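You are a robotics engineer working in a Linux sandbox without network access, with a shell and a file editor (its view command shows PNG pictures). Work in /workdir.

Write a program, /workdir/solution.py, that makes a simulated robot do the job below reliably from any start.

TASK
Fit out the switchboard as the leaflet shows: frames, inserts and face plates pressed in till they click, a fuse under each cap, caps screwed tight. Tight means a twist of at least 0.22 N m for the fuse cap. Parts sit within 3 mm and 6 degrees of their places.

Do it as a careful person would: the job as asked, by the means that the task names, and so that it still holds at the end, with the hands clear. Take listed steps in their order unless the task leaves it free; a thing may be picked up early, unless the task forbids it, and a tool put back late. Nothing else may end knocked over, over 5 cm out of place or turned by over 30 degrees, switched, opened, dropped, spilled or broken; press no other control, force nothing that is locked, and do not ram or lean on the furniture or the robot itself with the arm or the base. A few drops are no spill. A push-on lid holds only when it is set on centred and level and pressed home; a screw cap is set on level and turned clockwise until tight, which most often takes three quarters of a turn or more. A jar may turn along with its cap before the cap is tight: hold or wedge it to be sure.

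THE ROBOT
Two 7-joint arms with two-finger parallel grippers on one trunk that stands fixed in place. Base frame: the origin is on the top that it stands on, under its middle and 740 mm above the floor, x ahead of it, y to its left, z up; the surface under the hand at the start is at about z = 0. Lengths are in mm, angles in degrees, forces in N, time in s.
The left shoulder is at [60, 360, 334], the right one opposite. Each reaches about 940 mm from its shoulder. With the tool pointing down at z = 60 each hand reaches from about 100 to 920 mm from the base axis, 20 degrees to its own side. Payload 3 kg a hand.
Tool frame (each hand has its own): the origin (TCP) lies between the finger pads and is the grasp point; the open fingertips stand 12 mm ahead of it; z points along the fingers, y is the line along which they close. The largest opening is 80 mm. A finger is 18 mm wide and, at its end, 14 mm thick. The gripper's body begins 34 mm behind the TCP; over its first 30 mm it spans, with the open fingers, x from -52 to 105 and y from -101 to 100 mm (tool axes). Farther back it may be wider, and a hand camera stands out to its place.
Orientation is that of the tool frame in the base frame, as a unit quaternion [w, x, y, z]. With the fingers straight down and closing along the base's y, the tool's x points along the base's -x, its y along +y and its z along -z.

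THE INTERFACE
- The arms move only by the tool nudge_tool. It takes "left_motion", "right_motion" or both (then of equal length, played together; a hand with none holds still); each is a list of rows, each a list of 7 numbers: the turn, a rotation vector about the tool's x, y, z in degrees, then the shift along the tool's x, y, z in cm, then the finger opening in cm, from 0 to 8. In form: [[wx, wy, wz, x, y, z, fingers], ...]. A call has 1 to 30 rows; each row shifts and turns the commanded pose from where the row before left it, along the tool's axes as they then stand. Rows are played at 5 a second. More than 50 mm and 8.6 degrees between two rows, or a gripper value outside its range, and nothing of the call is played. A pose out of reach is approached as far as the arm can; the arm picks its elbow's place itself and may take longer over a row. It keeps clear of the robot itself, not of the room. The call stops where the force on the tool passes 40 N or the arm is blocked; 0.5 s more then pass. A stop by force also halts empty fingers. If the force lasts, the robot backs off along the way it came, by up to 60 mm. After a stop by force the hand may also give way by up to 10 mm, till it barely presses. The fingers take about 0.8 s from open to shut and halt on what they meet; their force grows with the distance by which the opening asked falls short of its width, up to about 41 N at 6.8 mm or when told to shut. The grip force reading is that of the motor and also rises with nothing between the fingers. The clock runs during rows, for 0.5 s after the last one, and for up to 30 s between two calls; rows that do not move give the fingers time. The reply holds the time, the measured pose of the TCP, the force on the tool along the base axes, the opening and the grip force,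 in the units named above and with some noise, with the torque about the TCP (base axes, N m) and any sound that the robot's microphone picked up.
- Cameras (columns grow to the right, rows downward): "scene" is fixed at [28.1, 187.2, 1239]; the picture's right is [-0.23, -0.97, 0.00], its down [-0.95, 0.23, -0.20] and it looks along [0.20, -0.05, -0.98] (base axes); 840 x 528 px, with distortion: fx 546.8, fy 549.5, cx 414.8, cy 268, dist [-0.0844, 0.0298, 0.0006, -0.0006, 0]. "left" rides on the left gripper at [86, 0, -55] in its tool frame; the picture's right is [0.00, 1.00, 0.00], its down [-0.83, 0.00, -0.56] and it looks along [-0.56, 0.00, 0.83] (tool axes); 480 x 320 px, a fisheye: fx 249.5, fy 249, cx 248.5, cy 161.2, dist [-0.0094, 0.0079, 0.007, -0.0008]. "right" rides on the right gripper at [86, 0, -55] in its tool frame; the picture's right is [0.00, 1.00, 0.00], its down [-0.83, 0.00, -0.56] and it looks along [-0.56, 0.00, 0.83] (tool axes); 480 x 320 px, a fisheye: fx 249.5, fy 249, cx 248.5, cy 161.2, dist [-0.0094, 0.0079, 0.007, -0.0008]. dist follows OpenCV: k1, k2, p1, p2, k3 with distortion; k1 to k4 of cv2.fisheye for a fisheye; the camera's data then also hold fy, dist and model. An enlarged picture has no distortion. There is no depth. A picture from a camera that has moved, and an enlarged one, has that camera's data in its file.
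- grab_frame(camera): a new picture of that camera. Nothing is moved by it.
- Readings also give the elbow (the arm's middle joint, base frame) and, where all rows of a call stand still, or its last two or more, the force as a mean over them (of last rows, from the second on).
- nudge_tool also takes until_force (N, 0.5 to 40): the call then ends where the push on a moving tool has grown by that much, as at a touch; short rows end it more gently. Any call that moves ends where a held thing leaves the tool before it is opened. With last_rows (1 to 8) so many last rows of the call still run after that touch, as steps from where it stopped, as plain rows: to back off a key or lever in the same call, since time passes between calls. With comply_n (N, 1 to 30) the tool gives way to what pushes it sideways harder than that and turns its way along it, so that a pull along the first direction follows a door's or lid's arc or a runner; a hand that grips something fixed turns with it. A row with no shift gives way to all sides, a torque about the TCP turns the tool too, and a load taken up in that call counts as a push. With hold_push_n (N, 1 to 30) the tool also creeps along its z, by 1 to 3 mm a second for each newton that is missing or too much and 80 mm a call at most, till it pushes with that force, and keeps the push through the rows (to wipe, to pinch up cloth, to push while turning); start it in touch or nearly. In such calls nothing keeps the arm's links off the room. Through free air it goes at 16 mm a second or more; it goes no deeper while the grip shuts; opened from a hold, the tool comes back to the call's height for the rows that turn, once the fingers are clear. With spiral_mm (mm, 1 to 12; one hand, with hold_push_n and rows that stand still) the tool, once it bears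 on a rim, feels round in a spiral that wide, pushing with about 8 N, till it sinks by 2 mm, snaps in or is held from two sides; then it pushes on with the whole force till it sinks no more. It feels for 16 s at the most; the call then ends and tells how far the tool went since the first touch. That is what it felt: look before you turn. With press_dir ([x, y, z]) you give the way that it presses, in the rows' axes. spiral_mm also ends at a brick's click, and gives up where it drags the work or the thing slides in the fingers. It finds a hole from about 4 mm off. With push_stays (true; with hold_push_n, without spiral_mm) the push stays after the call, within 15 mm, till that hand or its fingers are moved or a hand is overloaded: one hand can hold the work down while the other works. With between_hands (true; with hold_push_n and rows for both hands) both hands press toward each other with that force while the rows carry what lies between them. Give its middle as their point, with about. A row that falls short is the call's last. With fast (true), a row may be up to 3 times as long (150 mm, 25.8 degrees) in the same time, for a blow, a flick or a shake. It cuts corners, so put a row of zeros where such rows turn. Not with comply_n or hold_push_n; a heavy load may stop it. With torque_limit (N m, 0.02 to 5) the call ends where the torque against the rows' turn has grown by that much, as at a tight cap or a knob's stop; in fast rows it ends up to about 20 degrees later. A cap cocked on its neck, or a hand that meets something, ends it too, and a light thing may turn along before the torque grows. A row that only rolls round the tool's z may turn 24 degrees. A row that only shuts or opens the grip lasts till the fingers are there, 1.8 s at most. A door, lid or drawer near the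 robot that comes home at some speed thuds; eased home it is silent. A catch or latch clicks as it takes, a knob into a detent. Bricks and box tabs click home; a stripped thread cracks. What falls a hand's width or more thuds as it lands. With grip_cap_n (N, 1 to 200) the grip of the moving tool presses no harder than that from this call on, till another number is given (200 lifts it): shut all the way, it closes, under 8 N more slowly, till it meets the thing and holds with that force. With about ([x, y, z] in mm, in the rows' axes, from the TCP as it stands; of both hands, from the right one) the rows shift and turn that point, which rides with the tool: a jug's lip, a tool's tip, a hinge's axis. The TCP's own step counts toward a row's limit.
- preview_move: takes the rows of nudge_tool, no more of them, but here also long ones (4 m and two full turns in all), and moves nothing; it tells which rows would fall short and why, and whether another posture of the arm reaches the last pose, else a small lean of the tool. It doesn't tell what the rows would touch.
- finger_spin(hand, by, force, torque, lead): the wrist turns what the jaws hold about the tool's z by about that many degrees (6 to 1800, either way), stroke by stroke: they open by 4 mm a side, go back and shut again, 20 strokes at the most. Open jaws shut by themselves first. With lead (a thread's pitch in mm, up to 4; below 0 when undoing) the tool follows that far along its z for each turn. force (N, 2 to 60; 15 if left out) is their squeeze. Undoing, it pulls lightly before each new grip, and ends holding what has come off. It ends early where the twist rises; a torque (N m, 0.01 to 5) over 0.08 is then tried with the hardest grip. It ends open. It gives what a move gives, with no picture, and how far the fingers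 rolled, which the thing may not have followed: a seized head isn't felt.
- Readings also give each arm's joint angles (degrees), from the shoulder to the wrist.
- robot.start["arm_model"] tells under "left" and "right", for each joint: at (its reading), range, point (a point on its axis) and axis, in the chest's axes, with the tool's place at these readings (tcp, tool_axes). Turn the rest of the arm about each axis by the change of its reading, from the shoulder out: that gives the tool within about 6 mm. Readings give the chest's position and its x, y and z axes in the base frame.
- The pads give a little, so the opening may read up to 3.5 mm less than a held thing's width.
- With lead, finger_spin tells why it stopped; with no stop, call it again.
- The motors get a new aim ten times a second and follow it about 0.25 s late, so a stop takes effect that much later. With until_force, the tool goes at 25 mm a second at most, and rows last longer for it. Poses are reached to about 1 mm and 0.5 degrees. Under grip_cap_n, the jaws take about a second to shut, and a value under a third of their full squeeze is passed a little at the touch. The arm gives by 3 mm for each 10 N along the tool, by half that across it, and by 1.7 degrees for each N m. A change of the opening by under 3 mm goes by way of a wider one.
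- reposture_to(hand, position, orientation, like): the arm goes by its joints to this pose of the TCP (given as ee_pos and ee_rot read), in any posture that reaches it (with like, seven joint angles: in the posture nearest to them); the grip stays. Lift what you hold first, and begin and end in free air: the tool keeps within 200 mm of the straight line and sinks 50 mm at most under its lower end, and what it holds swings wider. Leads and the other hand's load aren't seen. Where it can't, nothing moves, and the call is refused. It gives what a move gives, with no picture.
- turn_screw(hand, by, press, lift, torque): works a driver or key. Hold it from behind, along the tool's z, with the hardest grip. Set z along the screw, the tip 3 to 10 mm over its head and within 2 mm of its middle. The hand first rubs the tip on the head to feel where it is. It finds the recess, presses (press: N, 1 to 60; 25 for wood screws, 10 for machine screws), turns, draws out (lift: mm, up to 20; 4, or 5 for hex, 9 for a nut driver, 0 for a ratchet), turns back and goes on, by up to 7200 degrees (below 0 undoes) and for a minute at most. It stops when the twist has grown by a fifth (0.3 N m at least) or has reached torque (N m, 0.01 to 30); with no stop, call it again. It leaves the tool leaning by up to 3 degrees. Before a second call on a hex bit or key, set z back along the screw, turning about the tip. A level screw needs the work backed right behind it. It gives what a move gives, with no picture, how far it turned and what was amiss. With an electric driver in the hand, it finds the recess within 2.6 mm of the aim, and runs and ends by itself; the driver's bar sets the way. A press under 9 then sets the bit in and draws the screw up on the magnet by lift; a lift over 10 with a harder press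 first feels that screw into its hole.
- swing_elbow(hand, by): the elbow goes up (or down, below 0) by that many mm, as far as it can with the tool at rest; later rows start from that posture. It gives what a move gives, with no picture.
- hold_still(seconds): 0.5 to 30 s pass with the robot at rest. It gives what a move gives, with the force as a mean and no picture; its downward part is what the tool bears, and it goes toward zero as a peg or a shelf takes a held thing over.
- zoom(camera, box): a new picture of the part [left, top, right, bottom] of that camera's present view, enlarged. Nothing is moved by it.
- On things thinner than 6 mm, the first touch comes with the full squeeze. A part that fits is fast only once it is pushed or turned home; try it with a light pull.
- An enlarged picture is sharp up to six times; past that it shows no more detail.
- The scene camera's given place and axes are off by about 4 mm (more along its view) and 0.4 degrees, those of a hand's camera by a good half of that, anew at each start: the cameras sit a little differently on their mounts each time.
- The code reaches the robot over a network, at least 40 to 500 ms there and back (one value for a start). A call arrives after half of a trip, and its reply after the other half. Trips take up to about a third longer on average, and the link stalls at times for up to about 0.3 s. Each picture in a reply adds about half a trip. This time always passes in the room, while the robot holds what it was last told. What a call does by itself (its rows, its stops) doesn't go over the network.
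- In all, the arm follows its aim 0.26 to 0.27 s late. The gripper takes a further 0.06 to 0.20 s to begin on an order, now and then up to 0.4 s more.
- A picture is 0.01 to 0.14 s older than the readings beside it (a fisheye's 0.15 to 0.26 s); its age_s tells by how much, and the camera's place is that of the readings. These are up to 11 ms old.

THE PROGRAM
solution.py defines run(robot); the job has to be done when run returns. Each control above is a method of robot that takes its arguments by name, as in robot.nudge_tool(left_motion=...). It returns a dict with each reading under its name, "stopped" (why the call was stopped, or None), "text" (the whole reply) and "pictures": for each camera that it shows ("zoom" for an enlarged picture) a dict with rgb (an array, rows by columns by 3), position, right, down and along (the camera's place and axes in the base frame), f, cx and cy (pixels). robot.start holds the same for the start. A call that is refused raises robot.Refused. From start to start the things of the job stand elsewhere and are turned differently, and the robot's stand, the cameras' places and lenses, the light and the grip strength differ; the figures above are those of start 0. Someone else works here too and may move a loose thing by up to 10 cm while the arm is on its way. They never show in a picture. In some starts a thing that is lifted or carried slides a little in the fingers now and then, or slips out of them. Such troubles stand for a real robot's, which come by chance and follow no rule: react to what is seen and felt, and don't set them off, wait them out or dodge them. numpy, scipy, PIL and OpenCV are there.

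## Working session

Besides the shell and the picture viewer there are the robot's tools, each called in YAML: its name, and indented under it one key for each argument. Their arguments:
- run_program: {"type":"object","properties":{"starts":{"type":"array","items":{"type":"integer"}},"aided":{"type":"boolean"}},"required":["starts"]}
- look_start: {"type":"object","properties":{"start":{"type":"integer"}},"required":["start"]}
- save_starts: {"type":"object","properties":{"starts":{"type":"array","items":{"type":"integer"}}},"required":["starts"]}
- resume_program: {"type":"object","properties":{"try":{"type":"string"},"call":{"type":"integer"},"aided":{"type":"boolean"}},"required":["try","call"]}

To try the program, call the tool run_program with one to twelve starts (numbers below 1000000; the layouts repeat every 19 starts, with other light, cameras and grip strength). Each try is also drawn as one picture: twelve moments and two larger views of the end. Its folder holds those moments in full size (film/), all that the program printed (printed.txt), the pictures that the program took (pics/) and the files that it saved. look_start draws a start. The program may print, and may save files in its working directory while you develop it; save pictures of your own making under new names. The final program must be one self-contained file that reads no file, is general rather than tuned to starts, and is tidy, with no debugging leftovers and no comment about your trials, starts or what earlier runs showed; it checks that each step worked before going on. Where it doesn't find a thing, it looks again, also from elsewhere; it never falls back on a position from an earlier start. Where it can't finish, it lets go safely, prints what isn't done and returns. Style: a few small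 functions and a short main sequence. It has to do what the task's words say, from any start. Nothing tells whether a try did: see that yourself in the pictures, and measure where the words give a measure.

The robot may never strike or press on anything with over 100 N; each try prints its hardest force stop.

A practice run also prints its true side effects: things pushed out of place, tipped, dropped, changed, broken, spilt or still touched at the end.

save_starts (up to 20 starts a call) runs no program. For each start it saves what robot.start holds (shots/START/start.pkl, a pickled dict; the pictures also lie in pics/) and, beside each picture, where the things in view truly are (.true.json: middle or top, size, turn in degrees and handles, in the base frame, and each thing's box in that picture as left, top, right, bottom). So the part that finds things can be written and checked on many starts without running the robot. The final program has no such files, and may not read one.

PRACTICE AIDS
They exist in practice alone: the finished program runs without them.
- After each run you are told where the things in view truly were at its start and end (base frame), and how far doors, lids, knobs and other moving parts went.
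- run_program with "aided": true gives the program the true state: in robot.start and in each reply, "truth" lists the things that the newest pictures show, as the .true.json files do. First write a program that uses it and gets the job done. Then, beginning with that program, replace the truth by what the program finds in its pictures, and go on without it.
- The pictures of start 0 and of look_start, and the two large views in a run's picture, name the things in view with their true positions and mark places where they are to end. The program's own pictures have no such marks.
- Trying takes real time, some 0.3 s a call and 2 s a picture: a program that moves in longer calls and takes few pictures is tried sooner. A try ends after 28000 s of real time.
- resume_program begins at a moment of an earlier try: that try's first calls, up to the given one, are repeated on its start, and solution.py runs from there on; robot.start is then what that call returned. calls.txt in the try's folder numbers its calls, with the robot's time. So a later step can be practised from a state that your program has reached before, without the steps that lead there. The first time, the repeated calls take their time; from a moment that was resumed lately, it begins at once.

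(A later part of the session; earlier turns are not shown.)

```bash
cd /workdir/dev/src; cat a_* b_* c_*
```

```text
"""Fits out the switchboard in the leaflet's order: frames, inserts, face plates, fuses, caps.

Every thing is a union of rounded prisms. The same shapes serve to find it in the hand cameras'
pictures, to measure how it sits in the fingers, and to keep the arms clear of it.
Lengths are in mm, angles in degrees, poses are 4 x 4 matrices in the base frame.
"""
from contextlib import suppress
from dataclasses import dataclass, field, replace
from functools import lru_cache
from itertools import product
from typing import NamedTuple

import cv2
import numpy as np
from scipy.optimize import least_squares
from scipy.sparse.csgraph import shortest_path
from scipy.spatial.distance import cdist
from scipy.spatial.transform import Rotation

inv = np.linalg.inv


class Trouble(Exception):
    """A step did not work out."""


class Misfit(Trouble):
    """A part goes into a seat, but is not the one that holds there."""


# ---------------------------------------------------------------- poses and shapes

def move(x=0., y=0., z=0., rx=0., ry=0., rz=0.):
    """The pose (or array of poses) with this shift and this rotation vector."""
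    v = np.stack(np.broadcast_arrays(x, y, z, rx, ry, rz), -1)
    pose = np.tile(np.eye(4), (*v.shape[:-1], 1, 1))
    pose[..., :3, :3] = Rotation.from_rotvec(v[..., 3:], degrees=True).as_matrix()
    pose[..., :3, 3] = v[..., :3]
    return pose


def unmove(pose):
    return np.r_[pose[:3, 3], Rotation.from_matrix(pose[:3, :3]).as_rotvec(degrees=True)]


def apply(pose, points):
    return points @ pose[..., :3, :3].swapaxes(-1, -2) + pose[..., None, :3, 3]


def unit(v):
    return v / np.linalg.norm(v, axis=-1, keepdims=True)


def dot(a, b):
    return (a * b).sum(-1)


class Prism(NamedTuple):
    """An upright prism with rounded corners. A shape is a tuple of them, added or cut out from above in turn."""
    length: float
    width: float
    bottom: float
    top: float
    radius: float = 0.
    x: float = 0.
    y: float = 0.
    hole: bool = False


def disc(diameter, bottom, top, **place):
    return Prism(diameter, diameter, bottom, top, diameter / 2, **place)


def depth(shape, points):
    """Signed distance from a shape to points in its frame."""
    total = np.full(points.shape[:-1], np.inf)
    for p in shape:
        a = abs(points[..., 0] - p.x) - p.length / 2 + p.radius
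        b = abs(points[..., 1] - p.y) - p.width / 2 + p.radius
        side = np.hypot(a.clip(0), b.clip(0)) + np.maximum(a, b).clip(None, 0) - p.radius
        end = np.maximum(p.bottom - points[..., 2], -np.inf if p.hole else points[..., 2] - p.top)
        d = np.hypot(side.clip(0), end.clip(0)) + np.maximum(side, end).clip(None, 0)
        total = np.maximum(total, -d) if p.hole else np.minimum(total, d)
    return total


@lru_cache(None)
def outline(p, z, step=4.):
    """Points round a prism at height z, and the normals that point out of the material there."""
    rows = []
    a, b = p.length / 2 - p.radius, p.width / 2 - p.radius
    for s in (1, -1):
        rows += [(t, s * b, 0, s) for t in np.linspace(-a, a, int(2 * a / step) + 2)[1:-1]]
        rows += [(s * a, t, s, 0) for t in np.linspace(-b, b, int(2 * b / step) + 2)[1:-1]]
    n = 4 * int(np.sqrt(p.radius) * 6 / step + 1)
    for t in (np.arange(n) + .5) * 2 * np.pi / n:
        rows.append((np.sign(np.cos(t)) * a, np.sign(np.sin(t)) * b, np.cos(t), np.sin(t)))
    x, y, nx, ny = np.array(rows).T
    normals = np.stack([nx, ny, 0 * nx], 1)
    return np.stack([x + p.x, y + p.y, 0 * x + z], 1) + p.radius * normals, -normals if p.hole else normals


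def ring(x, y, radius, z=0):
    return apply(move(x, y, z), outline(disc(2 * radius, 0, 0), 0, 10)[0])


@lru_cache(None)
def cloud(shape):
    """Points that fill a shape closely enough to test it for collisions."""
    points = []
    for p in solids(shape):
        spread = lambda middle, size, step: middle + np.linspace(-.5, .5, int(size / step) + 2) * size
        grid = np.array(list(product(spread(p.x, p.length, 14), spread(p.y, p.width, 14),
                                     spread((p.top + p.bottom) / 2, p.top - p.bottom, 30))))
        points += [grid[depth([p], grid) < .01], outline(p, p.bottom, 14)[0], outline(p, p.top, 14)[0]]
    points = np.unique(np.vstack(points).round(1), axis=0)
    return points[depth(shape, points) < .2]


def solids(shape):
    return tuple(p for p in shape if not p.hole)


@dataclass(eq=False)
class Thing:
    shape: tuple
    pose: np.ndarray = field(default_factory=move)

    @property
    def corners(self):
        return apply(self.pose, bounds(self.shape))

    @property
    def middle(self):
        return self.corners.mean(0)

    @property
    def points(self):
        return apply(self.pose, cloud(self.shape))

    def distance(self, points, reach=40.):
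        """Distance to points in the base frame, counted no farther than reach."""
        corners = self.corners
        near = ((points > corners.min(0) - reach) & (points < corners.max(0) + reach)).all(-1)
        found = np.full(near.shape, reach)
        if near.any():
            found[near] = depth(self.shape, apply(inv(self.pose), points[near])).clip(None, reach)
        return found


@lru_cache(None)
def bounds(shape):
    low = np.min([(p.x - p.length / 2, p.y - p.width / 2, p.bottom) for p in solids(shape)], 0)
    high = np.max([(p.x + p.length / 2, p.y + p.width / 2, p.top) for p in solids(shape)], 0)
    return np.array(list(product(*zip(low, high))))


# ---------------------------------------------------------------- the things of the job

BOXES = (86, 0, -86)
SLOTS = (24.5, 0, -24.5)
HOLDERS = ((38, -178.1), (-38, -178.1))
BOARD = (Prism(155.6, 352.5, 0, 12, 3, y=-45.7),
         *(p for y in BOXES for p in (
             Prism(116, 72, 12, 52.1, 8, y=y), Prism(110, 65.6, 15, 52.1, 5, y=y, hole=True),
             *(Prism(14, 13, 12, 52.1, 2, x, y) for x in (48.5, -48.5)),
             *(disc(5.7, 40, 52.1, x=x, y=y, hole=True) for x in (48, -48)))),
         *(p for x, y in HOLDERS for p in (
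             Prism(44, 44, 12, 34, 4, x, y), disc(23, 34, 46, x=x, y=y), disc(12.6, 24, 46, x=x, y=y, hole=True))),
         *(Prism(22, 22, 0, 3, y=y) for y in (141.3, -232.7)))
LEAFLET = tuple(Prism(200 - 11 * k, 425, 0, 20 * k + 20, x=5.5 * k) for k in range(14))
MAST = (disc(112, 0, 70, x=-6), Prism(205, 58, 55, 104, 8, x=-25), Prism(80, 60, 104, 800, 30, x=-22),
        Prism(220, 220, 800, 1000, 30, x=-100))
ARM_FOOT = (Prism(222, 192, 0, 25, 60, x=-38), Prism(200, 150, 25, 100, 65, x=-30), disc(126, 100, 190))
WALL = (Prism(200, 4000, 0, 2000, x=100),)

SHAPES = {
    'frame': (Prism(108, 56, 8, 11, 6), Prism(78, 56, 0, 8), *(Prism(78, 4, 11, 14, y=y) for y in (26, -26)),
              *(Prism(20.7, 40.7, -1, 11, x=x, hole=True) for x in SLOTS)),
    'insert': (Prism(23.3, 45, 16, 25, 1.5), Prism(19.6, 39.6, 0, 16)),
    'plate': (Prism(120, 74, 0, 9, 7), Prism(73.2, 46, -1, 9, hole=True)),
    'fuse': (disc(12, 0, 36),),
    'cap': (disc(34, 0, 30),),
    'stand': (Prism(84, 36, 0, 20, 2), *(disc(13, 4, 20, x=x, hole=True) for x in (22, -22)))}


class Rest(NamedTuple):
    """A way in which a part can rest on the table: its pose over the footprint that pictures then show."""
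    kind: str
    footprint: tuple
    pose: np.ndarray = move()


RESTS = (Rest('frame', SHAPES['frame'][:1] + SHAPES['frame'][4:]), Rest('plate', SHAPES['plate']),
         Rest('insert', SHAPES['insert'][:1]), Rest('cap', (disc(34, 8, 30),)), Rest('fuse', (disc(12, 14, 28),)),
         Rest('fuse', (Prism(32, 12, 4, 8),), move(-18, 0, 6, ry=90)), Rest('stand', (Prism(84, 36, 14, 20),)))


class Colour(NamedTuple):
    """A part's top beside the table's, then how dark a socket's holes and (if close enough) a switch's groove are."""
    strength: float = 0.
    hue: float = 0.
    light: float = np.inf
    holes: float = 0.
    groove: float = None

    def merge(self, other):
        """Of two looks at a part, the darker one has less glare."""
        darker = min(self, other, key=lambda colour: colour.light)
        return darker._replace(groove=self.groove if other.groove is None else other.groove)


@dataclass(eq=False)
class Part(Thing):
    kind: str = ''
    score: float = 0.
    colour: Colour = Colour()

    @property
    def name(self):
        strength, hue, light, holes, groove = self.colour
        if self.kind == 'frame':
            return 'green frame' if hue < -.28 else 'grey frame' if light > 0 else 'black frame'
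        if self.kind == 'insert':
            grooved = light > -.3 if groove is None else groove > .15
            return ('pilot lamp' if hue > .3 else 'bell push' if strength > -.12 else 'socket' if holes > .2
                    else 'switch' if grooved else 'blank')
        return self.kind

    @property
    def round(self):
        return self.kind in ('fuse', 'cap')


# ---------------------------------------------------------------- the arms' kinematics

LOW = np.array([-164, -99, -164, 6, -164, -33, -209.])
HIGH = np.array([164, 99, 164, 172.5, 164, 179, 119.])
EASY = np.array([15, 0, 0, 130, 0, 55, -45.])
PARKED = np.array([0, -20, 0, 100, 0, 85, 0.])
LINKS = [(0, 334, 0), (0, 0, -90), (0, 316, 90), (82.5, 0, 90), (-82.5, 384, -90), (0, 0, 90), (88, 0, 90)]
MIRROR = {'right': np.eye(4), 'left': np.diag([1., -1, 1, 1])}
FOOT = np.array([60, -360, 0.])
TIP = 12.3
DOWN = move(rx=180)
CAMERA = move(86, 0, -55, ry=-34.2) @ move(rz=90)
# Balls that wrap the links: link, centre in its frame, radius. The first seven are shoulder and upper arm.
BALLS = np.array([
    (0, 0, 0, -130, 62), (0, 0, 0, -65, 68), (0, 0, 70, 0, 64), (0, 0, -70, 0, 64),
    (1, 0, -70, 0, 66), (1, 0, -135, 0, 62), (1, 0, -200, 0, 62),
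    (2, 0, 0, -70, 62), (3, 0, 0, 55, 60), (3, 0, 0, -55, 60), (3, -75, 55, 0, 62), (3, -82, 115, 0, 62),
    (4, 0, 0, -210, 62), (4, 0, 50, -150, 50), (4, 0, -50, -150, 50), (4, 0, 75, -80, 42), (4, 0, -75, -80, 42),
    (4, 0, 70, 0, 58), (4, 0, -70, 0, 58), (5, 0, 0, 0, 60), (5, 88, 35, 0, 54), (5, 88, -10, 0, 54),
    (6, 0, 0, 70, 52), (6, 0, 60, 75, 32), (6, 0, -60, 75, 32)])


def forward(side, q):
    """The tool's pose and the centres of the links' balls, for one or many sets of joint readings."""
    angles = np.radians(q * [1, 1, 1, -1, 1, -1, 1] + [0, 0, 0, 0, 0, 180, 0])
    pose, frames = move(*FOOT), []
    for (a, d, twist), angle in zip(LINKS, np.degrees(np.moveaxis(angles, -1, 0))):
        pose = pose @ move(a, rx=twist) @ move(z=d, rz=angle)
        frames.append(MIRROR[side] @ pose)
    frames = np.stack(frames, -3)
    balls = apply(frames[..., BALLS[:, 0], :, :], BALLS[:, None, 1:4])[..., 0, :]
    return frames[..., 6, :, :] @ move(z=207, rz=180) @ MIRROR[side], balls


def postures(side, tool):
    """All joint readings that give this tool pose, with the last joint in steps of 1.5 degrees."""
    tool = MIRROR[side] @ tool @ MIRROR[side]
    q7, bend, flip = (g.ravel() for g in np.meshgrid(np.radians(np.arange(LOW[6], HIGH[6], 1.5)), [1, -1], [1, -1]))
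    mix = lambda a, u, b, v: a[:, None] * u + b[:, None] * v
    turn = lambda u, v, axis: np.arctan2(dot(np.cross(u, v), axis), dot(u, v))
    z7, x6 = tool[:3, 2], mix(-np.cos(q7), tool[:3, 0], np.sin(q7), tool[:3, 1])
    wrist = tool[:3, 3] - 207 * z7 - 88 * x6 - FOOT - [0, 0, 334]
    upper, fore = np.hypot(316, 82.5), np.hypot(384, 82.5)
    with np.errstate(invalid='ignore'):
        q4 = (np.arctan2(82.5, 316) + np.arctan2(82.5, 384)
              + np.arccos((dot(wrist, wrist) - upper ** 2 - fore ** 2) / (2 * upper * fore)))
        along, a, b = 384 + 316 * np.cos(q4) + 82.5 * np.sin(q4), dot(wrist, x6), wrist @ z7
        q6 = np.arctan2(a, b) + bend * np.arccos(along / np.hypot(a, b))
    z5 = mix(np.sin(q6), x6, np.cos(q6), z7)
    x4 = unit(along[:, None] * z5 - wrist)
    z3, x3 = mix(-np.sin(q4), x4, np.cos(q4), z5), mix(np.cos(q4), x4, np.sin(q4), z5)
    q1, q2 = np.arctan2(flip * z3[:, 1], flip * z3[:, 0]), flip * np.arccos(z3[:, 2].clip(-1, 1))
    q3 = turn(np.stack([np.cos(q1) * np.cos(q2), np.sin(q1) * np.cos(q2), -np.sin(q2)], 1), x3, z3)
    q5 = turn(x4, mix(-np.cos(q6), x6, np.sin(q6), z7), z5)
    q = np.degrees(np.stack([q1, q2, q3, q4, q5, (q6 + np.pi / 2) % (2 * np.pi) - np.pi / 2, q7], 1))
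    return q[((q > LOW + 2) & (q < HIGH - 2)).all(1)]


def strain(q):
    """How awkward a posture is: far from an easy one, or near the joints' limits."""
    room = np.minimum(q - LOW, HIGH - q)
    return (((q - EASY) * [.4, .3, .8, .3, 1, .3, .25]) ** 2 + 12 * (18 - room).clip(0) ** 2).sum(-1) / 1000


def nearest(side, tool, like):
    """The posture for this tool pose that is nearest to a given one, or None if all are far from it."""
    q = postures(side, tool)
    change = np.linalg.norm(q - like, axis=1)
    return q[change.argmin()] if len(q) and change.min() < 60 else None


@lru_cache(None)
def hand(opening):
    """The gripper's shape in the tool frame; the finger tips come first."""
    tips = [Prism(18, 14, -9, TIP, y=s * (opening / 2 + 7)) for s in (1, -1)]
    roots = [Prism(21, 26, -34, -9, y=s * (opening / 2 + 13)) for s in (1, -1)]
    return (*tips, *roots, Prism(58, 208, -107, -33, 16), Prism(30, 56, -87, -45, x=-45), Prism(84, 46, -95, -40, x=69))
```

```bash
cd /workdir/dev/src; cat d_* e_*
```

```text
# ---------------------------------------------------------------- finding things by their footprints

class Picture:
    """An enlarged (distortion-free) picture. fix is the camera's offset from where it is said to be."""

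    def __init__(self, data, fix, fingers, wood=None):
        self.said = move(*data['position'])
        self.said[:3, :3] = Rotation.from_matrix(np.stack([data['right'], data['down'], data['along']], 1)).as_matrix()
        self.fix, self.fingers = fix, fingers
        self.focal, self.centre = data['f'], np.array([data['cx'], data['cy']]) - .5
        self.rgb = cv2.GaussianBlur(data['rgb'].astype(np.float32), (0, 0), .8)
        self.shade = np.sqrt(self.rgb) * 16
        r, g, b = np.moveaxis(np.log(self.rgb + 8), -1, 0)
        tint = np.stack([r - g, g - b], -1)
        if wood is None:
            middle = self.plan(tint, np.arange(200, 600, 4.), np.arange(-400, 400, 4.), 0)
            wood = np.median(middle[(middle > [.03, .2]).all(-1)], 0)
        alike = np.linalg.norm(tint - wood, axis=-1) < .07
        self.wood = np.median(tint[alike], 0) if alike.mean() > .1 else wood
        red, yellow = unit(self.wood)
        strength, hue = (tint - self.wood) @ [red, yellow], (tint - self.wood) @ [yellow, -red]
        odd = np.hypot(hue / np.where(hue > 0, .1, .22), strength / np.where(strength < 0, .16, .3))
        light, weight = (r + g + b) / 3, (odd < .7) + np.float32(1e-4)
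        bright = (light - cv2.blur(light * weight, (161, 161)) / cv2.blur(weight, (161, 161))).clip(0)
        odd = np.hypot(odd / (cv2.dilate(odd, np.ones((7, 7))) / 2.5).clip(1), bright / .42)
        self.colour = np.stack([strength, hue, light], -1).astype(np.float32)
        self.table = (2.5 - 2 * odd).clip(0, 1).astype(np.float32)
        self.red = ((hue - .03) / .04).clip(0, 1).astype(np.float32)
        self.blue = ((-.5 - strength) * 8 + .5).clip(0, 1).astype(np.float32)
        self.slopes = lru_cache(None)(self.slopes)

    def slopes(self, sigma):
        """The products of the picture's slopes (xx, xy, yy) at this blur."""
        gx, gy = np.gradient(cv2.GaussianBlur(self.shade, (0, 0), sigma) * (sigma + 1), axis=(1, 0))
        return np.stack([dot(gx, gx), dot(gx, gy), dot(gy, gy)], -1)

    @property
    def pose(self):
        return self.said @ self.fix

    def project(self, points):
        ray = apply(inv(self.pose), points)
        return ray[..., :2] / ray[..., 2:].clip(1) * self.focal + self.centre

    def holds(self, points):
        pixels = self.project(points)
        return ((pixels > 6) & (pixels < np.array(self.rgb.shape[1::-1]) - 7)).all(-1)

    @staticmethod
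    def sample(image, pixels):
        pixels = pixels.astype(np.float32)
        return cv2.remap(image, pixels[..., 0], pixels[..., 1], cv2.INTER_LINEAR)

    def at(self, image, points):
        return self.sample(image, self.project(points)[None])[0] if points.ndim == 2 else self.sample(image, self.project(points))

    def plan(self, image, x, y, z):
        """An image of this picture laid out on the level z, with x down its rows and y along them."""
        return self.at(image, np.stack(np.broadcast_arrays(x[:, None], y, z), -1))


@lru_cache(None)
def stencil(footprint, step, yaw, rim):
    """Weights that give the mean of a plan round a footprint less its mean on it."""
    half = int((np.linalg.norm(bounds(footprint)[:, :2], axis=1).max() + rim + 2 * step) / step)
    ticks = np.arange(-half, half + 1) * step
    points = np.stack(np.broadcast_arrays(ticks[:, None], ticks, 0.), -1)
    tall, points = [p._replace(bottom=-999, top=999) for p in footprint], apply(move(rz=-yaw), points)
    inside, away = (-depth(tall, points) / step + .2).clip(0, 1), depth(tall[:1], points) - 1.5
    around = (away / step + .5).clip(0, 1) * ((rim - away) / step + .5).clip(0, 1)
    return (around / around.sum() - inside / inside.sum()).astype(np.float32)


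def match_footprint(footprint, bare, x, y, yaws, least=.5, rim=5):
    """Poses where a footprint is covered and bare table lies round it, as (score, pose), best first."""
    best, turn = np.zeros_like(bare), np.zeros_like(bare)
    for yaw in yaws:
        score = cv2.filter2D(bare, -1, stencil(footprint, round(x[1] - x[0]), yaw, rim))
        turn[score > best] = yaw
        best = np.maximum(best, score)
    peaks = np.argwhere((best == cv2.dilate(best, np.ones((11, 11)))) & (best > least))
    return sorted(((best[i, j], move(x[i], y[j], rz=turn[i, j])) for i, j in peaks), key=lambda m: -m[0])


# ---------------------------------------------------------------- measuring things by their edges

@lru_cache(None)
def rims(shape):
    """Points on a shape's level edges, their directions, and a point of free air beside each."""
    found = []
    for p in shape:
        step = np.clip(min(p.length, p.width) / 14, 1.5, 4)
        for z, inward in ((p.top, -.5), (p.bottom, .5))[:1 if p.hole else 2]:
            points, normals = outline(p, z, step)
            free = lambda out, up: depth(shape, points + out * normals + [0, 0, up]) > 0
            flush = free(.5, -inward) & ~free(-.5, -inward)
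            real = free(.5, inward) & ~free(-.5, inward) & ~flush
            found.append(np.stack([points, np.cross(normals, [0, 0, 1]), points + .3 * normals + [0, 0, .3]])[:, real])
    return np.concatenate(found, 1)


def flanks(shape, eye):
    """The same for the upright edges that bound each prism as it is seen from the eye."""
    found = []
    for p in solids(shape):
        points, normals = outline(p, 0, .3)
        ray, middle = unit(points[:, :2] - eye[:2]), [p.x, p.y] - eye[:2]
        bearing = ray[:, 0] * middle[1] - ray[:, 1] * middle[0]
        if depth([p._replace(bottom=-999, top=999)], eye) > 0:
            for k, z in product((bearing.argmin(), bearing.argmax()), np.arange(p.bottom + 2, p.top - 1, 2)):
                found.append([points[k] + [0, 0, z], [0, 0, 1], points[k] + .3 * normals[k] + [0, 0, z]])
    return np.reshape(found, (-1, 3, 3)).swapaxes(0, 1)


class Sight:
    """The edges of a thing that a picture can show, with other things in the way."""

    def __init__(self, picture, thing, others=()):
        eye = picture.pose[:3, 3]
        points, ways, air = np.concatenate([rims(thing.shape), flanks(thing.shape, unmove(inv(thing.pose) @ picture.pose)[:3])], 1)
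        pixels, shown = picture.project(apply(thing.pose, points)), picture.holds(apply(thing.pose, points))
        air = apply(thing.pose, air[shown])[:, None]
        rays = air + unit(eye - air) * np.geomspace(1, 130, 50)[:, None]
        shown[shown] = np.min([t.distance(rays, 3.).min(1) for t in (thing, picture.fingers, *others)], 0) > .05
        self.picture, self.points = picture, points[shown]
        self.along = unit(picture.project(apply(thing.pose, points + .1 * ways)) - pixels)[shown]
        self.across = self.along[:, ::-1] * [1, -1]
        self.scale = picture.focal / np.median(apply(inv(picture.pose) @ thing.pose, self.points)[:, 2]) if shown.any() else 1.

    def pixels(self, poses):
        return self.picture.project(apply(poses, self.points))

    def support(self, poses, blur):
        """How much of the edges the picture bears out (0 to 1), with the thing at each of these poses."""
        some = slice(None, None, len(self.points) // 160 + 1)
        slopes = self.picture.slopes(max(round(blur * self.scale * 2) / 2, .5))
        xx, xy, yy = np.moveaxis(self.picture.at(slopes, apply(poses, self.points[some])), -1, 0)
        nx, ny = self.across[some].T.astype(np.float32)
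        across = np.sqrt((xx * nx * nx + 2 * xy * nx * ny + yy * ny * ny).clip(0))
        return (across / (np.sqrt(xx + yy) + 6) * across / np.sqrt(xx + yy + 1e-6)).mean(-1)

    def match(self, pose, reach):
        """For each edge point the nearest clear edge within reach, in pixels, and its weight."""
        pixels, span = self.pixels(pose), max(2., reach * self.scale)
        ticks = np.arange(-np.ceil(span) - 1, np.ceil(span) + 1.1, .5)
        lines = pixels[:, None] + ticks[:, None] * self.across[:, None]
        profile = sum(self.picture.sample(self.picture.shade, lines + k * self.along[:, None]) for k in (-2, 0, 2)) / 3
        slope, ticks = np.linalg.norm(profile[:, 2:] - profile[:, :-2], axis=2), ticks[2:-2]
        before, here, after = slope[:, :-2], slope[:, 1:-1], slope[:, 2:]
        merit = np.sqrt(here) * (here >= np.maximum(before, after)) * np.exp(-(ticks / span) ** 2)
        best = np.arange(len(pixels)), merit.argmax(1)
        a, b, c = before[best], here[best], after[best]
        offset = ticks[best[1]] + .25 * ((a - c) / np.minimum(a - 2 * b + c, -1e-6)).clip(-1, 1)
        return pixels + offset[:, None] * self.across, (merit[best] > 0) * np.minimum(1, b / 10)


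def search(sight, pose, pivot, span, step):
    """The best pose on a grid that reaches span (shifts, then turns, about the pivot's axes) to both sides."""
    local = inv(pivot) @ pose
    size = np.linalg.norm(apply(local, sight.points), axis=1).max()
    steps = [step] * 3 + [np.degrees(step / size)] * 3
    axes = [np.linspace(-s, s, 2 * int(np.ceil(s / d)) + 1) if s >= 1 else [0] for s, d in zip(span, steps)]
    poses = pivot @ move(*np.array(list(product(*axes))).T) @ local
    return poses[sight.support(poses, step / 2).argmax()]


def settle(sights, poses, pivot, spread):
    """The move of things as a group, expected within spread about the pivot, that lays their edges on the picture's."""
    x, motion = np.zeros(6), lambda x: pivot @ move(*x) @ inv(pivot)
    for reach in (1.5, 1., .6, .6):
        matches = [sight.match(motion(x) @ pose, reach) for sight, pose in zip(sights, poses)]

        def misses(x):
            return np.concatenate([dot(s.pixels(motion(x) @ pose) - pixels, s.across) / s.scale * weight / (reach / 3)
                                   for s, pose, (pixels, weight) in zip(sights, poses, matches)])

        for _ in range(3):
            miss = misses(x)
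            slopes = np.array([(misses(x + d) - miss) / 1e-3 for d in np.eye(6) * 1e-3])
            trust, pull = .2 / (1 + miss ** 2), 1 / np.square(spread).clip(1e-4)
            x = x - np.linalg.solve(slopes * trust @ slopes.T + np.diag(pull), slopes @ (trust * miss) + pull * x)
    return motion(x)


def measure(picture, thing, others, pivot, span):
    """Where a thing is, within span of where it was thought to be, and how well the picture bears that out."""
    pose, span = thing.pose, np.array(span)
    for step, limit in ((np.clip(span[0] / 4, .8, 2), span), (.8, np.minimum(span, 2.4))):
        sight = Sight(picture, Thing(thing.shape, pose), others)
        if len(sight.points) < 12:
            return thing.pose, 0.
        pose = search(sight, pose, pivot, limit, step)
    pose = settle([sight], [pose], pivot, np.minimum(span, 2)) @ pose
    return pose, sight.support(pose[None], .3)[0]
# ---------------------------------------------------------------- keeping track of the room

def overlap(a, b):
    """Whether two things stand over the same bit of table."""
    sunk = lambda a, b: Thing(solids(b.shape), b.pose).distance(a.points * [1, 1, 0] + [0, 0, 5]).min()
    return np.linalg.norm(a.middle - b.middle) < 140 and min(sunk(a, b), sunk(b, a)) < -2


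def colour_of(picture, part):
    face = bounds(part.shape)[-1] * {'frame': (.85, .5, .8), 'plate': (.8, .5, 1)}.get(part.kind, (.5, .7, 1))
    on_top = lambda xs, ys: picture.at(picture.colour, apply(part.pose, np.array(list(product(xs, ys, face[2:])))))
    strength, hue, light = np.median(on_top(face[0] * np.array([1, -1]), face[1] * np.array([1, .8, -.8, -1])), 0)
    holes, groove = on_top([0], np.r_[-12:-6, 7:13])[:, 2].mean(), on_top([0], np.arange(-2, 2, .2))[:, 2].min()
    around = np.vstack([ring(*part.middle[:2], np.hypot(*face[:2]) + away) for away in (25, 35, 45)])
    around = around[picture.at(picture.table, around) > .8]
    wood = np.median(picture.at(picture.colour, around)[:, 2]) if len(around) > 5 else -np.inf
    close = np.linalg.norm(picture.pose[:3, 3] - part.middle) < picture.focal / 2.5
    return Colour(strength, hue, light - wood, light - holes, light - groove if close else None)


def spot(picture, x, y, reach):
    """All that has the footprint of a part within reach of a point of the table."""
    for rest in RESTS:
        face = rest.footprint[0]
        bare = 1 - picture.red if rest.kind == 'stand' else np.maximum(picture.table, picture.blue)
        step = int(np.clip(min(face.length, face.width) / 8, 2, 4))
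        ticks = np.arange(-reach - face.length, reach + face.length, step)
        plan = np.maximum(*(picture.plan(bare, x + ticks, y + ticks, z) for z in (face.bottom, face.top)))
        yaws = (0,) if face.length == 2 * face.radius else range(0, 180, 10 if face.length > 60 else 15)
        for score, pose in match_footprint(rest.footprint, plan, x + ticks, y + ticks, yaws):
            if abs(pose[:2, 3] - [x, y]).max() < reach:
                yield Part(SHAPES[rest.kind], pose @ rest.pose, rest.kind, score)


def slack(part, shift, turn):
    """The pivot and the span for measuring a part that rests on the table."""
    return move(*part.middle), (shift, shift, 0, 0, 0, 0 if part.round and part.pose[2, 2] > .9 else turn)


def confirm(picture, part, screens):
    """Check a footprint against the picture's edges and take its colour; False if it is hidden or no part."""
    rays = np.linspace(part.corners, picture.pose[:3, 3], 150)
    if (not picture.holds(part.corners).all() or picture.fingers.distance(rays).min() < 0
            or any(screen.distance(rays.mean(1)).min() < 2 for screen in screens)):
        return False
    sight = Sight(picture, part)
    part.pose = search(sight, part.pose, *slack(part, 4, 9), 1.)
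    part.score *= sight.support(part.pose[None], .5)[0]
    part.colour = colour_of(picture, part)
    return part.score > .35 and (part.kind != 'fuse' or part.colour.light > -.3)


class Room:
    """All that stands on and round the table. Hands travel above the level floor.

    trail lists the places where parts were last had or seen, mishaps the tool poses of grasps that failed.
    """

    def __init__(self):
        self.fixed = [Thing(MAST), *(Thing(ARM_FOOT, MIRROR[side] @ move(*FOOT)) for side in MIRROR)]
        self.loose, self.fitted, self.board, self.table, self.floor = [], [], None, None, LEAFLET[-1].top
        self.trail, self.mishaps = [], []

    def __iter__(self):
        return iter(self.fixed + self.fitted + self.loose)

    def find_table(self, pictures):
        """Find the table's corners; walls may stand behind its far edge and beside its left one."""
        x, y = np.arange(-100, 1100, 5.), np.arange(-1200, 1200, 5.)
        top = np.max([p.plan(p.table, x, y, 0) for p in pictures], 0) > .5
        rows, columns = np.nonzero(cv2.morphologyEx(top.astype(np.uint8), cv2.MORPH_OPEN, np.ones((11, 11))))
        if len(rows) < top.size / 8:
            raise Trouble('the table is not to be seen')
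        self.table = np.array([[x[0], y[columns.min()]], [x[rows.max()], y[columns.max()]]])
        far, left = self.table[1] + 20
        self.fixed += [Thing(WALL, move(far)), Thing(WALL, move(0, left, rz=90))]

    def find_furniture(self, pictures):
        """Find the board and the leaflet; False if the pictures do not show both."""
        x, y = (np.arange(low, high, 4.) for low, high in self.table.T)
        blue = np.max([p.plan(p.blue, x, y, 12) for p in pictures], 0)
        bare = np.max([p.plan(p.table, x, y, 3) for p in pictures], 0)
        base = (BOARD[0], *(p._replace(hole=True) for p in solids(BOARD) if p.bottom == 12))
        boards = match_footprint(base, 1 - blue, x, y, range(0, 360, 3), .3, 12)
        leaflets = match_footprint(LEAFLET[:1], bare, x, y, range(-44, 45, 2), .3, 20)
        if boards and leaflets:
            board = Thing(BOARD, boards[0][1])
            picture = max(pictures, key=lambda p: len(Sight(p, board).points))
            board.pose = measure(picture, board, (), board.pose, (12, 16, 0, 0, 0, 2))[0]
            self.board, self.floor = board, SHAPES['cap'][0].top
            self.fixed += [board, Thing(tuple(p._replace(length=p.length + 12, width=p.width + 12) for p in LEAFLET), leaflets[0][1])]
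        return self.board is not None

    def has_place_for(self, part):
        foot = part.middle * [1, 1, 0]
        return (((foot[:2] > self.table[0]) & (foot[:2] < self.table[1])).all()
                and min(thing.distance(foot) for thing in self.fixed) > 2)

    def update(self, picture, x, y, reach):
        """Note the loose parts that a picture shows round a point, forget those that are gone, and return the former."""
        self.loose = [p for p in self.loose if picture.at(picture.table, p.points).mean() < .9 or p.kind == 'stand']
        seen = []
        for part in filter(self.has_place_for, spot(picture, x, y, reach)):
            if confirm(picture, part, [p for p in seen if part.kind == 'fuse' != p.kind and p.score > .45]):
                seen.append(part)
        rank = lambda part: part.score + bounds(part.shape)[-1, 1] / 100
        for part in sorted(seen, key=rank, reverse=True):
            rivals = [p for p in self.loose if overlap(p, part)]
            for twin in (p for p in rivals if p.kind == part.kind and np.linalg.norm(p.middle - part.middle) < 8):
                twin.colour = part.colour = twin.colour.merge(part.colour)
            if all(rank(part) > rank(p) - .2 * (p.kind == part.kind and p not in seen) for p in rivals):
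                self.loose = [p for p in self.loose if p not in rivals] + [part]
        return [part for part in seen if part in self.loose]

    def gap(self, thing):
        """Least distance between a thing and all in the room."""
        points = thing.points
        return min(*(other.distance(points, 20.).min() for other in self),
                   *(thing.distance(part.points, 20.).min() for part in self.fitted + self.loose))
```

```bash
cd /workdir/dev/src; cat f_* g_* h_*
```

```text
# ---------------------------------------------------------------- moving an arm

TRAVEL_GAP = 14


class Arm:
    """One arm with its gripper and camera. While it works, the other one is parked."""

    def __init__(self, robot, side, room):
        self.robot, self.side, self.room, self.other = robot, side, room, None
        self.opening, self.load, self.camera_fix, self.wood, self.heard = 80., None, move(), None, ''
        self.read(robot.start)
        self.aim = self.tool

    def read(self, reply):
        w, x, y, z = reply[self.side + '_ee_rot']
        self.tool = move(*reply[self.side + '_ee_pos'], *Rotation.from_quat([x, y, z, w]).as_rotvec(degrees=True))
        self.joints = np.array(reply[self.side + '_joint angles'])
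        self.width, self.force = reply[self.side + '_grip_width'], reply[self.side + '_contact_force']
        self.heard += ''.join(line for line in reply['text'].splitlines() if 'heard' in line)
        return reply

    @property
    def parked(self):
        return abs(self.joints - PARKED).max() < 15

    def neighbour(self):
        """The other arm's hand and balls, as they will stand when this arm moves."""
        tool, balls = forward(self.other.side, PARKED if self.parked else self.other.joints)
        return Thing(hand(80), tool), balls

    def hand_gap(self, tools):
        """Least distance of the hand and its load from all else, at each of these tool poses."""
        points = cloud(hand(round(self.width)))
        points = apply(tools, points if self.load is None else np.vstack([points, self.load.points]))
        other_hand, other_balls = self.neighbour()
        gaps = [thing.distance(points) for thing in (*self.room, other_hand)]
        gaps.append((cdist(points.reshape(-1, 3), other_balls) - BALLS[:, 4] - 3).min(1).reshape(gaps[0].shape))
        return np.min([*gaps, 10 + (points[..., 2] - self.room.floor) / 3], (0, -1))

    def link_gap(self, q):
        """Least distance of the links from the room, the other arm and their own hand, for each posture."""
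        tools, balls = forward(self.side, q)
        other_hand, other_balls = self.neighbour()
        radii, apart = BALLS[:, 4], lambda a, b: np.linalg.norm(a[..., None, :] - b[..., None, :, :], axis=-1)
        gaps = [thing.distance(balls, 100.) for thing in (*self.room.fixed, other_hand)]
        room = np.min([*gaps, balls[..., 2] - 36, (apart(balls, other_balls) - radii - 3).min(-1)], 0) - radii
        wrist = apart(balls[:, 13:], balls[:, :7]) - radii[13:, None] - radii[:7]
        gripper = depth(hand(80), apply(inv(tools), balls[:, :13])) - radii[:13]
        return np.min([room[:, 4:].min(1), wrist.min((1, 2)), gripper.min(1)], 0)

    def reach(self, first, *later):
        """The easiest clear posture for a tool pose from which the later ones are reached too, as (cost, posture)."""
        q = postures(self.side, first)
        if len(q):
            gap = self.link_gap(q)
            cost = strain(q) + (30 - gap).clip(0) * .3 + np.linalg.norm(q - self.joints, axis=1) / 150
            for k in [k for k in np.argsort(cost) if gap[k] > 4][:24:4]:
                chain = [nearest(self.side, tool, q[k]) for tool in later]
                if all(c is not None and self.link_gap(c[None])[0] > 4 for c in chain):
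                    return cost[k] + sum(strain(c) - strain(q[k]) for c in chain) / 2 + 2 * self.parked, q[k]
        return np.inf, None

    def travel_gap(self, q):
        return np.minimum(self.link_gap(q), self.hand_gap(forward(self.side, q)[0]))

    def route(self, goal):
        """Postures that lead to the goal by straight, clear moves of the joints."""
        ends = np.array([self.joints, goal])
        raised = [nearest(self.side, move(x, 0, z) @ forward(self.side, q)[0], q)
                  for q in ends for x, z in ((0, 50), (0, 120), (0, 200), (60, 20), (100, 100))]
        random = np.random.default_rng(0)
        stray = random.permutation(np.linspace(*ends, 40)) * .7 + PARKED * .3 + random.normal(0, 22, (40, 7))
        nodes = np.array([*ends, *(q for q in raised if q is not None), PARKED, *stray.clip(LOW + 10, HIGH - 10)])
        need = self.travel_gap(nodes)
        keep = (need > TRAVEL_GAP) | (np.arange(len(nodes)) < 2)
        nodes, need = nodes[keep], need[keep].clip(None, TRAVEL_GAP + 3) - 3
        cost, tested = cdist(nodes, nodes) + 30, set()
        while True:
            length, before = shortest_path(cost, indices=1, return_predecessors=True)
            if np.isinf(length[0]):
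                raise Trouble(f'no clear way for the {self.side} arm')
            path = [0]
            while path[-1] != 1:
                path.append(before[path[-1]])
            legs = [leg for leg in zip(path, path[1:]) if leg not in tested]
            if not legs:
                return nodes[path]
            a, b = legs[0]
            tested.add((a, b))
            steps = int(abs(nodes[a] - nodes[b]).max() / 2.5) + 3
            if (self.travel_gap(np.linspace(nodes[a], nodes[b], steps)) < np.linspace(need[a], need[b], steps)).any():
                cost[a, b] = cost[b, a] = 0

    def travel(self, goal):
        """Go to a posture by a clear way."""
        if self.parked:
            self.other.park()
        path = self.route(goal)
        for a, b in zip(path, path[1:]):
            self.swing(a, b)

    def swing(self, a, b):
        """Move the joints straight from one posture to another, in halves if the leg is long or refused."""
        span = abs(b - a).max()
        if span < 15:
            self.go(forward(self.side, b)[0], b)
        elif span > 80 or not self.reposture(forward(self.side, b)[0], b):
            self.swing(a, (a + b) / 2)
            self.swing((a + b) / 2, b)

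    def park(self):
        if not self.parked:
            self.travel(PARKED)

    def reposture(self, tool, like):
        """Go to a tool pose by the joints; False if the robot refuses."""
        x, y, z, w = Rotation.from_matrix(tool[:3, :3]).as_quat().tolist()
        try:
            stopped = self.read(self.robot.reposture_to(
                hand=self.side, position=tool[:3, 3].tolist(), orientation=[w, x, y, z], like=like.tolist()))['stopped']
        except self.robot.Refused:
            return False
        self.aim = self.tool if stopped else tool
        self.check_load()
        if stopped:
            raise Trouble(f'the {self.side} arm was stopped: {stopped}')
        return True

    def go(self, tool, like=None):
        """Go to a tool pose nearby: by the joints, which is more exact, or else by rows."""
        if not self.reposture(tool, self.joints if like is None else like):
            if self.glide(tool, 8.) or np.linalg.norm(unmove(inv(self.tool) @ tool)) > 4:
                raise Trouble(f'the {self.side} arm fell short of a pose')

    def check_load(self):
        if self.load and self.width < 6:
            name, self.load = self.load.name, None
            self.room.trail.append(self.tool[:2, 3])
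            self.grip(14)
            raise Trouble(f'the {name} slipped out of the fingers')

    def follow(self, tools, **options):
        """Move through these tool poses, a row for each; True if the move was cut short."""
        tools = np.array([self.aim, *tools])
        rows = [[*row[3:], *row[:3] / 10, self.opening / 10] for row in map(unmove, inv(tools[:-1]) @ tools[1:])]
        reply = self.read(self.robot.nudge_tool(**{self.side + '_motion': np.array(rows).tolist()}, **options))
        self.aim = self.tool if reply['stopped'] or 'hold_push_n' in options else tools[-1]
        self.check_load()
        return bool(reply['stopped'])

    def glide(self, tool, step=20., **options):
        """Move straight to a tool pose by rows of at most step mm; True if the move was cut short."""
        change = unmove(inv(self.aim) @ tool)
        count = int(np.clip(np.ceil(max(np.linalg.norm(change[:3]) / step, np.linalg.norm(change[3:]) / 5)), 1, 30))
        return self.follow(self.aim @ move(*np.linspace(change / count, change, count).T), **options)

    def rise(self, height):
        self.glide(move(z=height) @ self.aim)

    def lower(self, level, force, step=1.):
        """Move down until the TCP is at this level or the hand meets this force; how far above the level it ends."""
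        self.glide(move(z=level - self.aim[2, 3]) @ self.aim, step, until_force=force)
        return self.tool[2, 3] - level

    def feel(self, force):
        """Feel round for the way in."""
        self.follow([self.aim] * 5, hold_push_n=force, spiral_mm=3)

    def press(self, force):
        self.follow([self.aim] * 12, hold_push_n=force, comply_n=2)

    def grip(self, opening):
        opening = float(np.clip(opening, 0, 80))
        if opening != self.opening:
            self.opening = opening
            self.follow([self.aim])

    def look(self, points):
        """An enlarged picture of the part of the hand camera's view that holds these points."""
        ray = apply(inv(self.tool @ CAMERA), points)
        pixels = 249 * np.arccos(unit(ray)[:, 2:]) * unit(ray[:, :2]) + [248, 161]
        box = np.r_[(pixels.min(0) - 6).clip(0, [440, 280]), (pixels.max(0) + 6).clip(40, [480, 320])]
        data = self.robot.zoom(camera=self.side, box=box.astype(int).tolist())['pictures']['zoom']
        return Picture(data, self.camera_fix, Thing(hand(round(self.width))[:4], self.tool), self.wood)


# ---------------------------------------------------------------- looking round

def viewpoints(arm, x, y, height):
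    """Postures from which the camera looks down on a point of the table, as (cost, posture)."""
    for lean, side in ((0, 0), *product((14, 28), range(0, 360, 60))):
        aside = move(x, y, rz=side) @ move(ry=lean) @ move(z=height, rz=-side)
        rays = np.linspace(np.vstack([ring(x, y, 30), ring(x, y, height / 3)]), aside[:3, 3], 20)
        for heading in range(0, 360, 60):
            tool = aside @ move(rz=heading) @ DOWN @ move(ry=22) @ move(*-CAMERA[:3, 3])
            yield lean / 4, tool, rays


def look_down(arms, x, y, height, radius):
    """A picture of the table round a point, taken with the least effort and the least in the way; or None."""
    best = np.inf, None, None
    for arm in arms:
        for cost, tool, rays in viewpoints(arm, x, y, height):
            if cost + 2 < best[0] and arm.hand_gap(tool) > TRAVEL_GAP + 3:
                effort, q = arm.reach(tool)
                if cost + effort < best[0]:
                    balls = np.vstack([forward(arm.side, q)[1][:13], arm.neighbour()[1][:13]])
                    gaps = [thing.distance(rays) for thing in arm.room.fixed if thing is not arm.room.board]
                    gaps.append(cdist(rays.reshape(-1, 3), balls).min(1).reshape(gaps[0].shape) - 66)
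                    best = min(best, (cost + effort + 25 * (np.min(gaps, (0, 1)) < 0).mean(), arm, q), key=lambda b: b[0])
    _, arm, q = best
    if arm is None:
        return None
    arm.travel(q)
    return arm.look(ring(x, y, radius))


def calibrate(arm, board):
    """Learn how the camera sits on the hand, and just where the board is, from looks at it from all sides."""
    sights, seen = [], []
    for heading, y in ((20, -60), (90, 40), (160, 60), (225, -20), (290, -60)):
        tool = board.pose @ move(0, y, 170, rz=heading) @ DOWN
        q = arm.reach(tool)[1]
        if q is not None and arm.hand_gap(tool) > TRAVEL_GAP + 3:
            arm.travel(q)
            picture = arm.look(ring(*tool[:2, 3], 110, 50))
            pose, support = measure(picture, board, (), board.pose @ move(0, y, 50), (8, 8, 6, .5, .5, 1))
            if support > .45:
                sights.append(Sight(picture, Thing(BOARD, pose)))
                seen.append(pose)
    if len(seen) < 3:
        raise Trouble(f'the {arm.side} camera cannot make out the board')

    def misses(x):
        placed = board.pose @ move(x[6], x[7], rz=x[8])
        return np.concatenate([x / [4, 4, 4, .4, .4, .4, 9, 9, 1] * .2] + [
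            (s.pixels(s.picture.said @ inv(move(*x[:6])) @ inv(s.picture.said) @ placed) - s.pixels(pose)).ravel()
            / s.scale / np.sqrt(len(s.points) / 4) for s, pose in zip(sights, seen)])

    x = least_squares(misses, np.zeros(9), diff_step=None).x
    arm.camera_fix, board.pose = move(*x[:6]), board.pose @ move(x[6], x[7], rz=x[8])


def survey(arms, room):
    """Find the table, the board, the leaflet and the loose parts."""
    for arm in arms:
        arm.rise(100)
    for arm in arms:
        arm.park()
    overviews = [arm.look(ring(350, arm.tool[1, 3] * .6, 800)) for arm in arms]
    room.find_table(overviews)
    columns, views = np.linspace(*room.table[:, 1] + [200, -200], 4), []
    for arm, overview, (outer, inner) in zip(arms, overviews, (columns[:1:-1], columns[:2])):
        arm.wood = overview.wood
        for x, y in ((130, outer), (500, outer), (500, inner), (130, inner)):
            if picture := look_down([arm], x, y, 490, 260):
                views.append((arm, picture, x, y))
    for x, y in product((320, 650), np.linspace(columns[0], columns[-1], 3)):
        if room.find_furniture([view[1] for view in views]):
            break
        if picture := look_down(arms, x, y, 520, 300):
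            views.append((arms[arms[0].parked], picture, x, y))
    else:
        raise Trouble('the board and the leaflet are not to be seen')
    for arm in arms[::-1]:
        calibrate(arm, room.board)
    for arm, picture, x, y in views:
        picture.fix = arm.camera_fix
        room.update(picture, x, y, 270)


def find(arms, room, name, cost):
    """A loose part of this name, freshly seen from above; of several, that of the least cost."""
    places = [np.array(p) for p in product((0, 220, 440, 660), np.linspace(*room.table[:, 1] + [130, -130], 6))]
    for _ in range(len(places)):
        known = min((p for p in room.loose if p.name == name), key=cost, default=None)
        if known:
            (x, y), height = known.middle[:2], 350
            room.trail.append(known.middle[:2])
        else:
            places.sort(key=lambda place: -cdist([place], room.trail[-3:] or [FOOT[:2] * [1, -1]]).min())
            (x, y), height = places.pop(), 420
        picture = look_down(arms, x, y, height, height / 2)
        seen = room.update(picture, x, y, height / 2) if picture else []
        if known in room.loose:
            room.loose.remove(known)
        seen = [p for p in seen if p.name == name and np.linalg.norm(p.middle[:2] - [x, y]) < 40]
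        if seen:
            return min(seen, key=cost)
    print(f'no {name} is to be seen')


# ---------------------------------------------------------------- taking parts and setting them down

HOVER = 55
# For each kind: the width between the fingers and the pose of their tips on the part. It is fitted with the first.
GRIPS = {'frame': ((28.3, move(z=2.3, rz=90)), (56, move(z=2.3))),
         'insert': ((45, move(z=12)), (23.3, move(z=12, rz=90))),
         'plate': ((74, move(z=2.3)), (23.4, move(48.3, 0, 2.3, rz=90)), (14, move(0, 30, 2.3))),
         'fuse': ((12, move(z=23.5)), (36, move(z=18, rx=90))),
         'cap': ((34, move(z=12)),)}


class Grasp(NamedTuple):
    cost: float
    tool: np.ndarray
    width: float
    ready: bool
    opening: float = 80.
    hover: float = HOVER
    arm: Arm = None
    posture: np.ndarray = None


def turns(part):
    """The turns that leave a part as it is."""
    return range(0, 360, 15 if part.round else 180)


def fitting_grip(part):
    """The tool's pose on a part that is ready to be fitted."""
    return GRIPS[part.kind][0][1] @ DOWN @ move(z=-TIP)


def grasps(part):
    """Ways to take a part, the cheapest first. One that is not ready means setting it down and taking it again."""
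    found = []
    for k, (width, tips) in enumerate(GRIPS[part.kind]):
        slides = (0, -4, 4, -18, 18, -32, 32)[:7 if width > 50 else 3]
        turn, flip, slide, tilt = np.array(list(product(turns(part), (0, 180), slides, range(-60, 61, 15)))).T
        local = move(rz=turn) @ tips @ DOWN @ move(rz=flip) @ move(slide, ry=tilt) @ move(z=-TIP)
        tools = part.pose @ local
        tools[:, 2, 3] += (2.3 - apply(tools, bounds(hand(width)[:2]))[..., 2].min(1)).clip(0)
        ready = (k == 0) & (tilt == 0) & (slide == 0)
        lean = np.degrees(np.arccos(-tools[:, 2, 2].clip(-1, 1)))
        cost = 12 * ~ready + 12 * (local[:, 2, 2] > -.49) + 3 * k + (lean + abs(tilt)) / 12 + np.sqrt(abs(slide)) / 2
        usable = (abs(tools[:, 2, 1]) < .05) & (lean < 61) & ((flip == 0) | (k > 0))
        found += [Grasp(cost[i], tools[i], width, ready[i]) for i in np.flatnonzero(usable)]
    return sorted(found, key=lambda grasp: grasp.cost)


def landing(room, tool, opening):
    """How far above this pose the hand comes to stand on something."""
    return next((z for z in np.arange(0, 30, .5) if room.gap(Thing(hand(round(opening)), move(z=z) @ tool)) > 0), np.inf)


def delivery_costs(arms, part, seat):
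    """The cost for each arm of bringing a part to its seat."""
    load = replace(part, pose=inv(fitting_grip(part)))
    return [min(plan_delivery(arm, load, seat, turns(part)[::1 + 2 * part.round])[0], 40) for arm in arms]


def plan_grasp(arms, room, part, delivery):
    """The best way for either arm to take a part, given their costs of delivering it; its arm is None if there is none."""
    best = Grasp(np.inf, None, 0, False)
    for grasp in grasps(part):
        if grasp.cost + min(delivery) + 2 > best.cost:
            break
        openings = {min(80, round(grasp.width + spare)) for spare in (6, 12)}
        gap, opening = max((room.gap(Thing(hand(opening), grasp.tool)), opening) for opening in openings)
        if gap < 1.2:
            continue
        risk = 2 * max(3 - gap, 0) + 7 * sum(np.linalg.norm(unmove(inv(m) @ grasp.tool)) < 25 for m in room.mishaps)
        for hover, (arm, onward) in product((HOVER, HOVER / 2), zip(arms, delivery)):
            cost, above = grasp.cost + risk + 3 * (hover < HOVER) + (onward if grasp.ready else min(delivery)), move(z=hover) @ grasp.tool
            if cost + 2 < best.cost and room.gap(Thing(hand(opening), above)) > 4:
                effort, posture = arm.reach(above, grasp.tool)
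                if cost + effort < best.cost:
                    best = grasp._replace(cost=cost + effort, opening=opening, hover=hover, arm=arm, posture=posture)
    return best


def plan_delivery(arm, load, target, headings):
    """How an arm best brings a load to a pose, as (cost, posture above it, the pose turned by one of the headings)."""
    best = np.inf, None, None
    for heading in headings:
        pose = move(*target[:3, 3], rz=heading) @ move(*-target[:3, 3]) @ target
        tool = pose @ inv(load.pose)
        if arm.room.gap(Thing(hand(80)[4:], tool)) > 2:
            best = min(best, (*arm.reach(move(z=HOVER) @ tool, tool), pose), key=lambda b: b[0])
    return best


def pick(room, part, grasp):
    """Look at a part closely, take it and lift it."""
    arm, name = grasp.arm, part.name
    arm.grip(grasp.opening)
    arm.travel(grasp.posture)
    picture = arm.look(np.vstack([part.corners, ring(*part.middle[:2], 45)]))
    pose, support = measure(picture, part, [room.board, *room.loose], *slack(part, 7, 8))
    if support < .4:
        raise Trouble(f'the {name} is not where it was seen')
    tool, part.pose = pose @ inv(part.pose) @ grasp.tool, pose
    part.colour = part.colour.merge(colour_of(picture, part))
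    if part.name != name:
        raise Trouble(f'what looked like a {name} is a {part.name}')
    room.mishaps.append(tool)
    arm.go(move(z=min(grasp.hover, 40)) @ tool)
    if arm.lower(tool[2, 3] + 1, 5, 4) > 2:
        raise Trouble(f'something is in the way of the {name}')
    arm.go(tool)
    arm.grip(0)
    if abs(arm.width + 1 - grasp.width) > 3:
        arm.grip(grasp.opening)
        raise Trouble(f'the {name} is not between the fingers')
    room.loose.remove(part)
    x, _, z = (inv(arm.tool) @ tool)[:3, 3]
    arm.load = replace(part, pose=move(x, 0, z) @ inv(tool) @ pose)
    arm.rise(grasp.hover)
    room.mishaps.pop()


def study(arm, target):
    """See whether the load has slid in the fingers; returns the picture, which shows the target too, and the load."""
    held = replace(arm.load, pose=arm.tool @ arm.load.pose)
    picture = arm.look(np.vstack([held.corners, replace(held, pose=target).corners, ring(*target[:2, 3], 45, 50)]))
    for span, most in (((3, .3, 0, .1, .1, .3), 2.5), ((.1, .3, 10, .1, 12, .3), 10), ((12, .3, 12, .5, 40, .5), 30)):
        pose, support = measure(picture, held, (), arm.tool @ move(z=5), span)
        if support > .5 and np.linalg.norm(apply(pose, cloud(held.shape)) - held.points, axis=1).mean() < most:
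            if span[2]:
                arm.load.pose, held.pose = inv(arm.tool) @ pose, pose
            return picture, held
    raise Trouble(f'it is not clear how the {held.name} sits in the fingers')


def let_go(arm):
    part, arm.load = replace(arm.load, pose=arm.tool @ arm.load.pose), None
    arm.grip(arm.width + 8)
    return part


def set_down(arm, room, seat):
    """Put the load on a free piece of the table, upright if the grip allows, where it is easily taken to a seat."""
    load, rests, arms = arm.load, [rest.pose for rest in RESTS if rest.kind == arm.load.kind], (arm, arm.other)
    rest, delivery = rests[0] if load.pose[2, 2] < -.45 else rests[-1], delivery_costs(arms, load, seat)
    spots, size = np.array(list(product(range(160, 660, 40), np.arange(*room.table[:, 1] + [100, -100], 40), [3]))), bounds(load.shape)[-1, 0]
    free = np.min([*(part.distance(spots, 200.) - 30 - size for part in room.loose), cdist(room.trail[-3:], spots[:, :2]).min(0) - 20,
                   *(thing.distance(spots + [0, 0, 40], 200.) - 25 - size for thing in room.fixed)], 0)
    away = [np.linalg.norm(spots - apply(MIRROR[a.side], FOOT[None]), axis=1) for a in (arm, arms[np.argmin(delivery)])]
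    order = np.argsort(np.max(np.abs(np.subtract(away, 520)), 0) - 2 * free.clip(None, 40) - 20 * free.clip(None, 0))
    best = np.inf, None, None
    for n, ((x, y, _), heading) in enumerate(product(spots[order[:30]], (90, 0, 45, 135))):
        if best[0] < 12 + n / 3:
            break
        cost, posture, target = plan_delivery(arm, load, move(x, y) @ rest, (heading, heading + 180))
        if cost < best[0]:
            again = plan_grasp(arms, room, replace(load, pose=target), delivery)
            best = min(best, (cost + min(again.cost - min(delivery), 60) + 20 * (not again.ready), posture, target), key=lambda b: b[0])
    _, posture, target = best
    if posture is None:
        raise Trouble(f'there is no room to put the {arm.load.name} down')
    arm.travel(posture)
    with suppress(Trouble):
        study(arm, target)
    tool = target @ inv(arm.load.pose)
    arm.go(move(z=HOVER - 15) @ tool)
    arm.lower(tool[2, 3] + 5, 4, 4)
    arm.lower(tool[2, 3] - 3, 3)
    room.loose.append(let_go(arm))
    arm.rise(HOVER)
```

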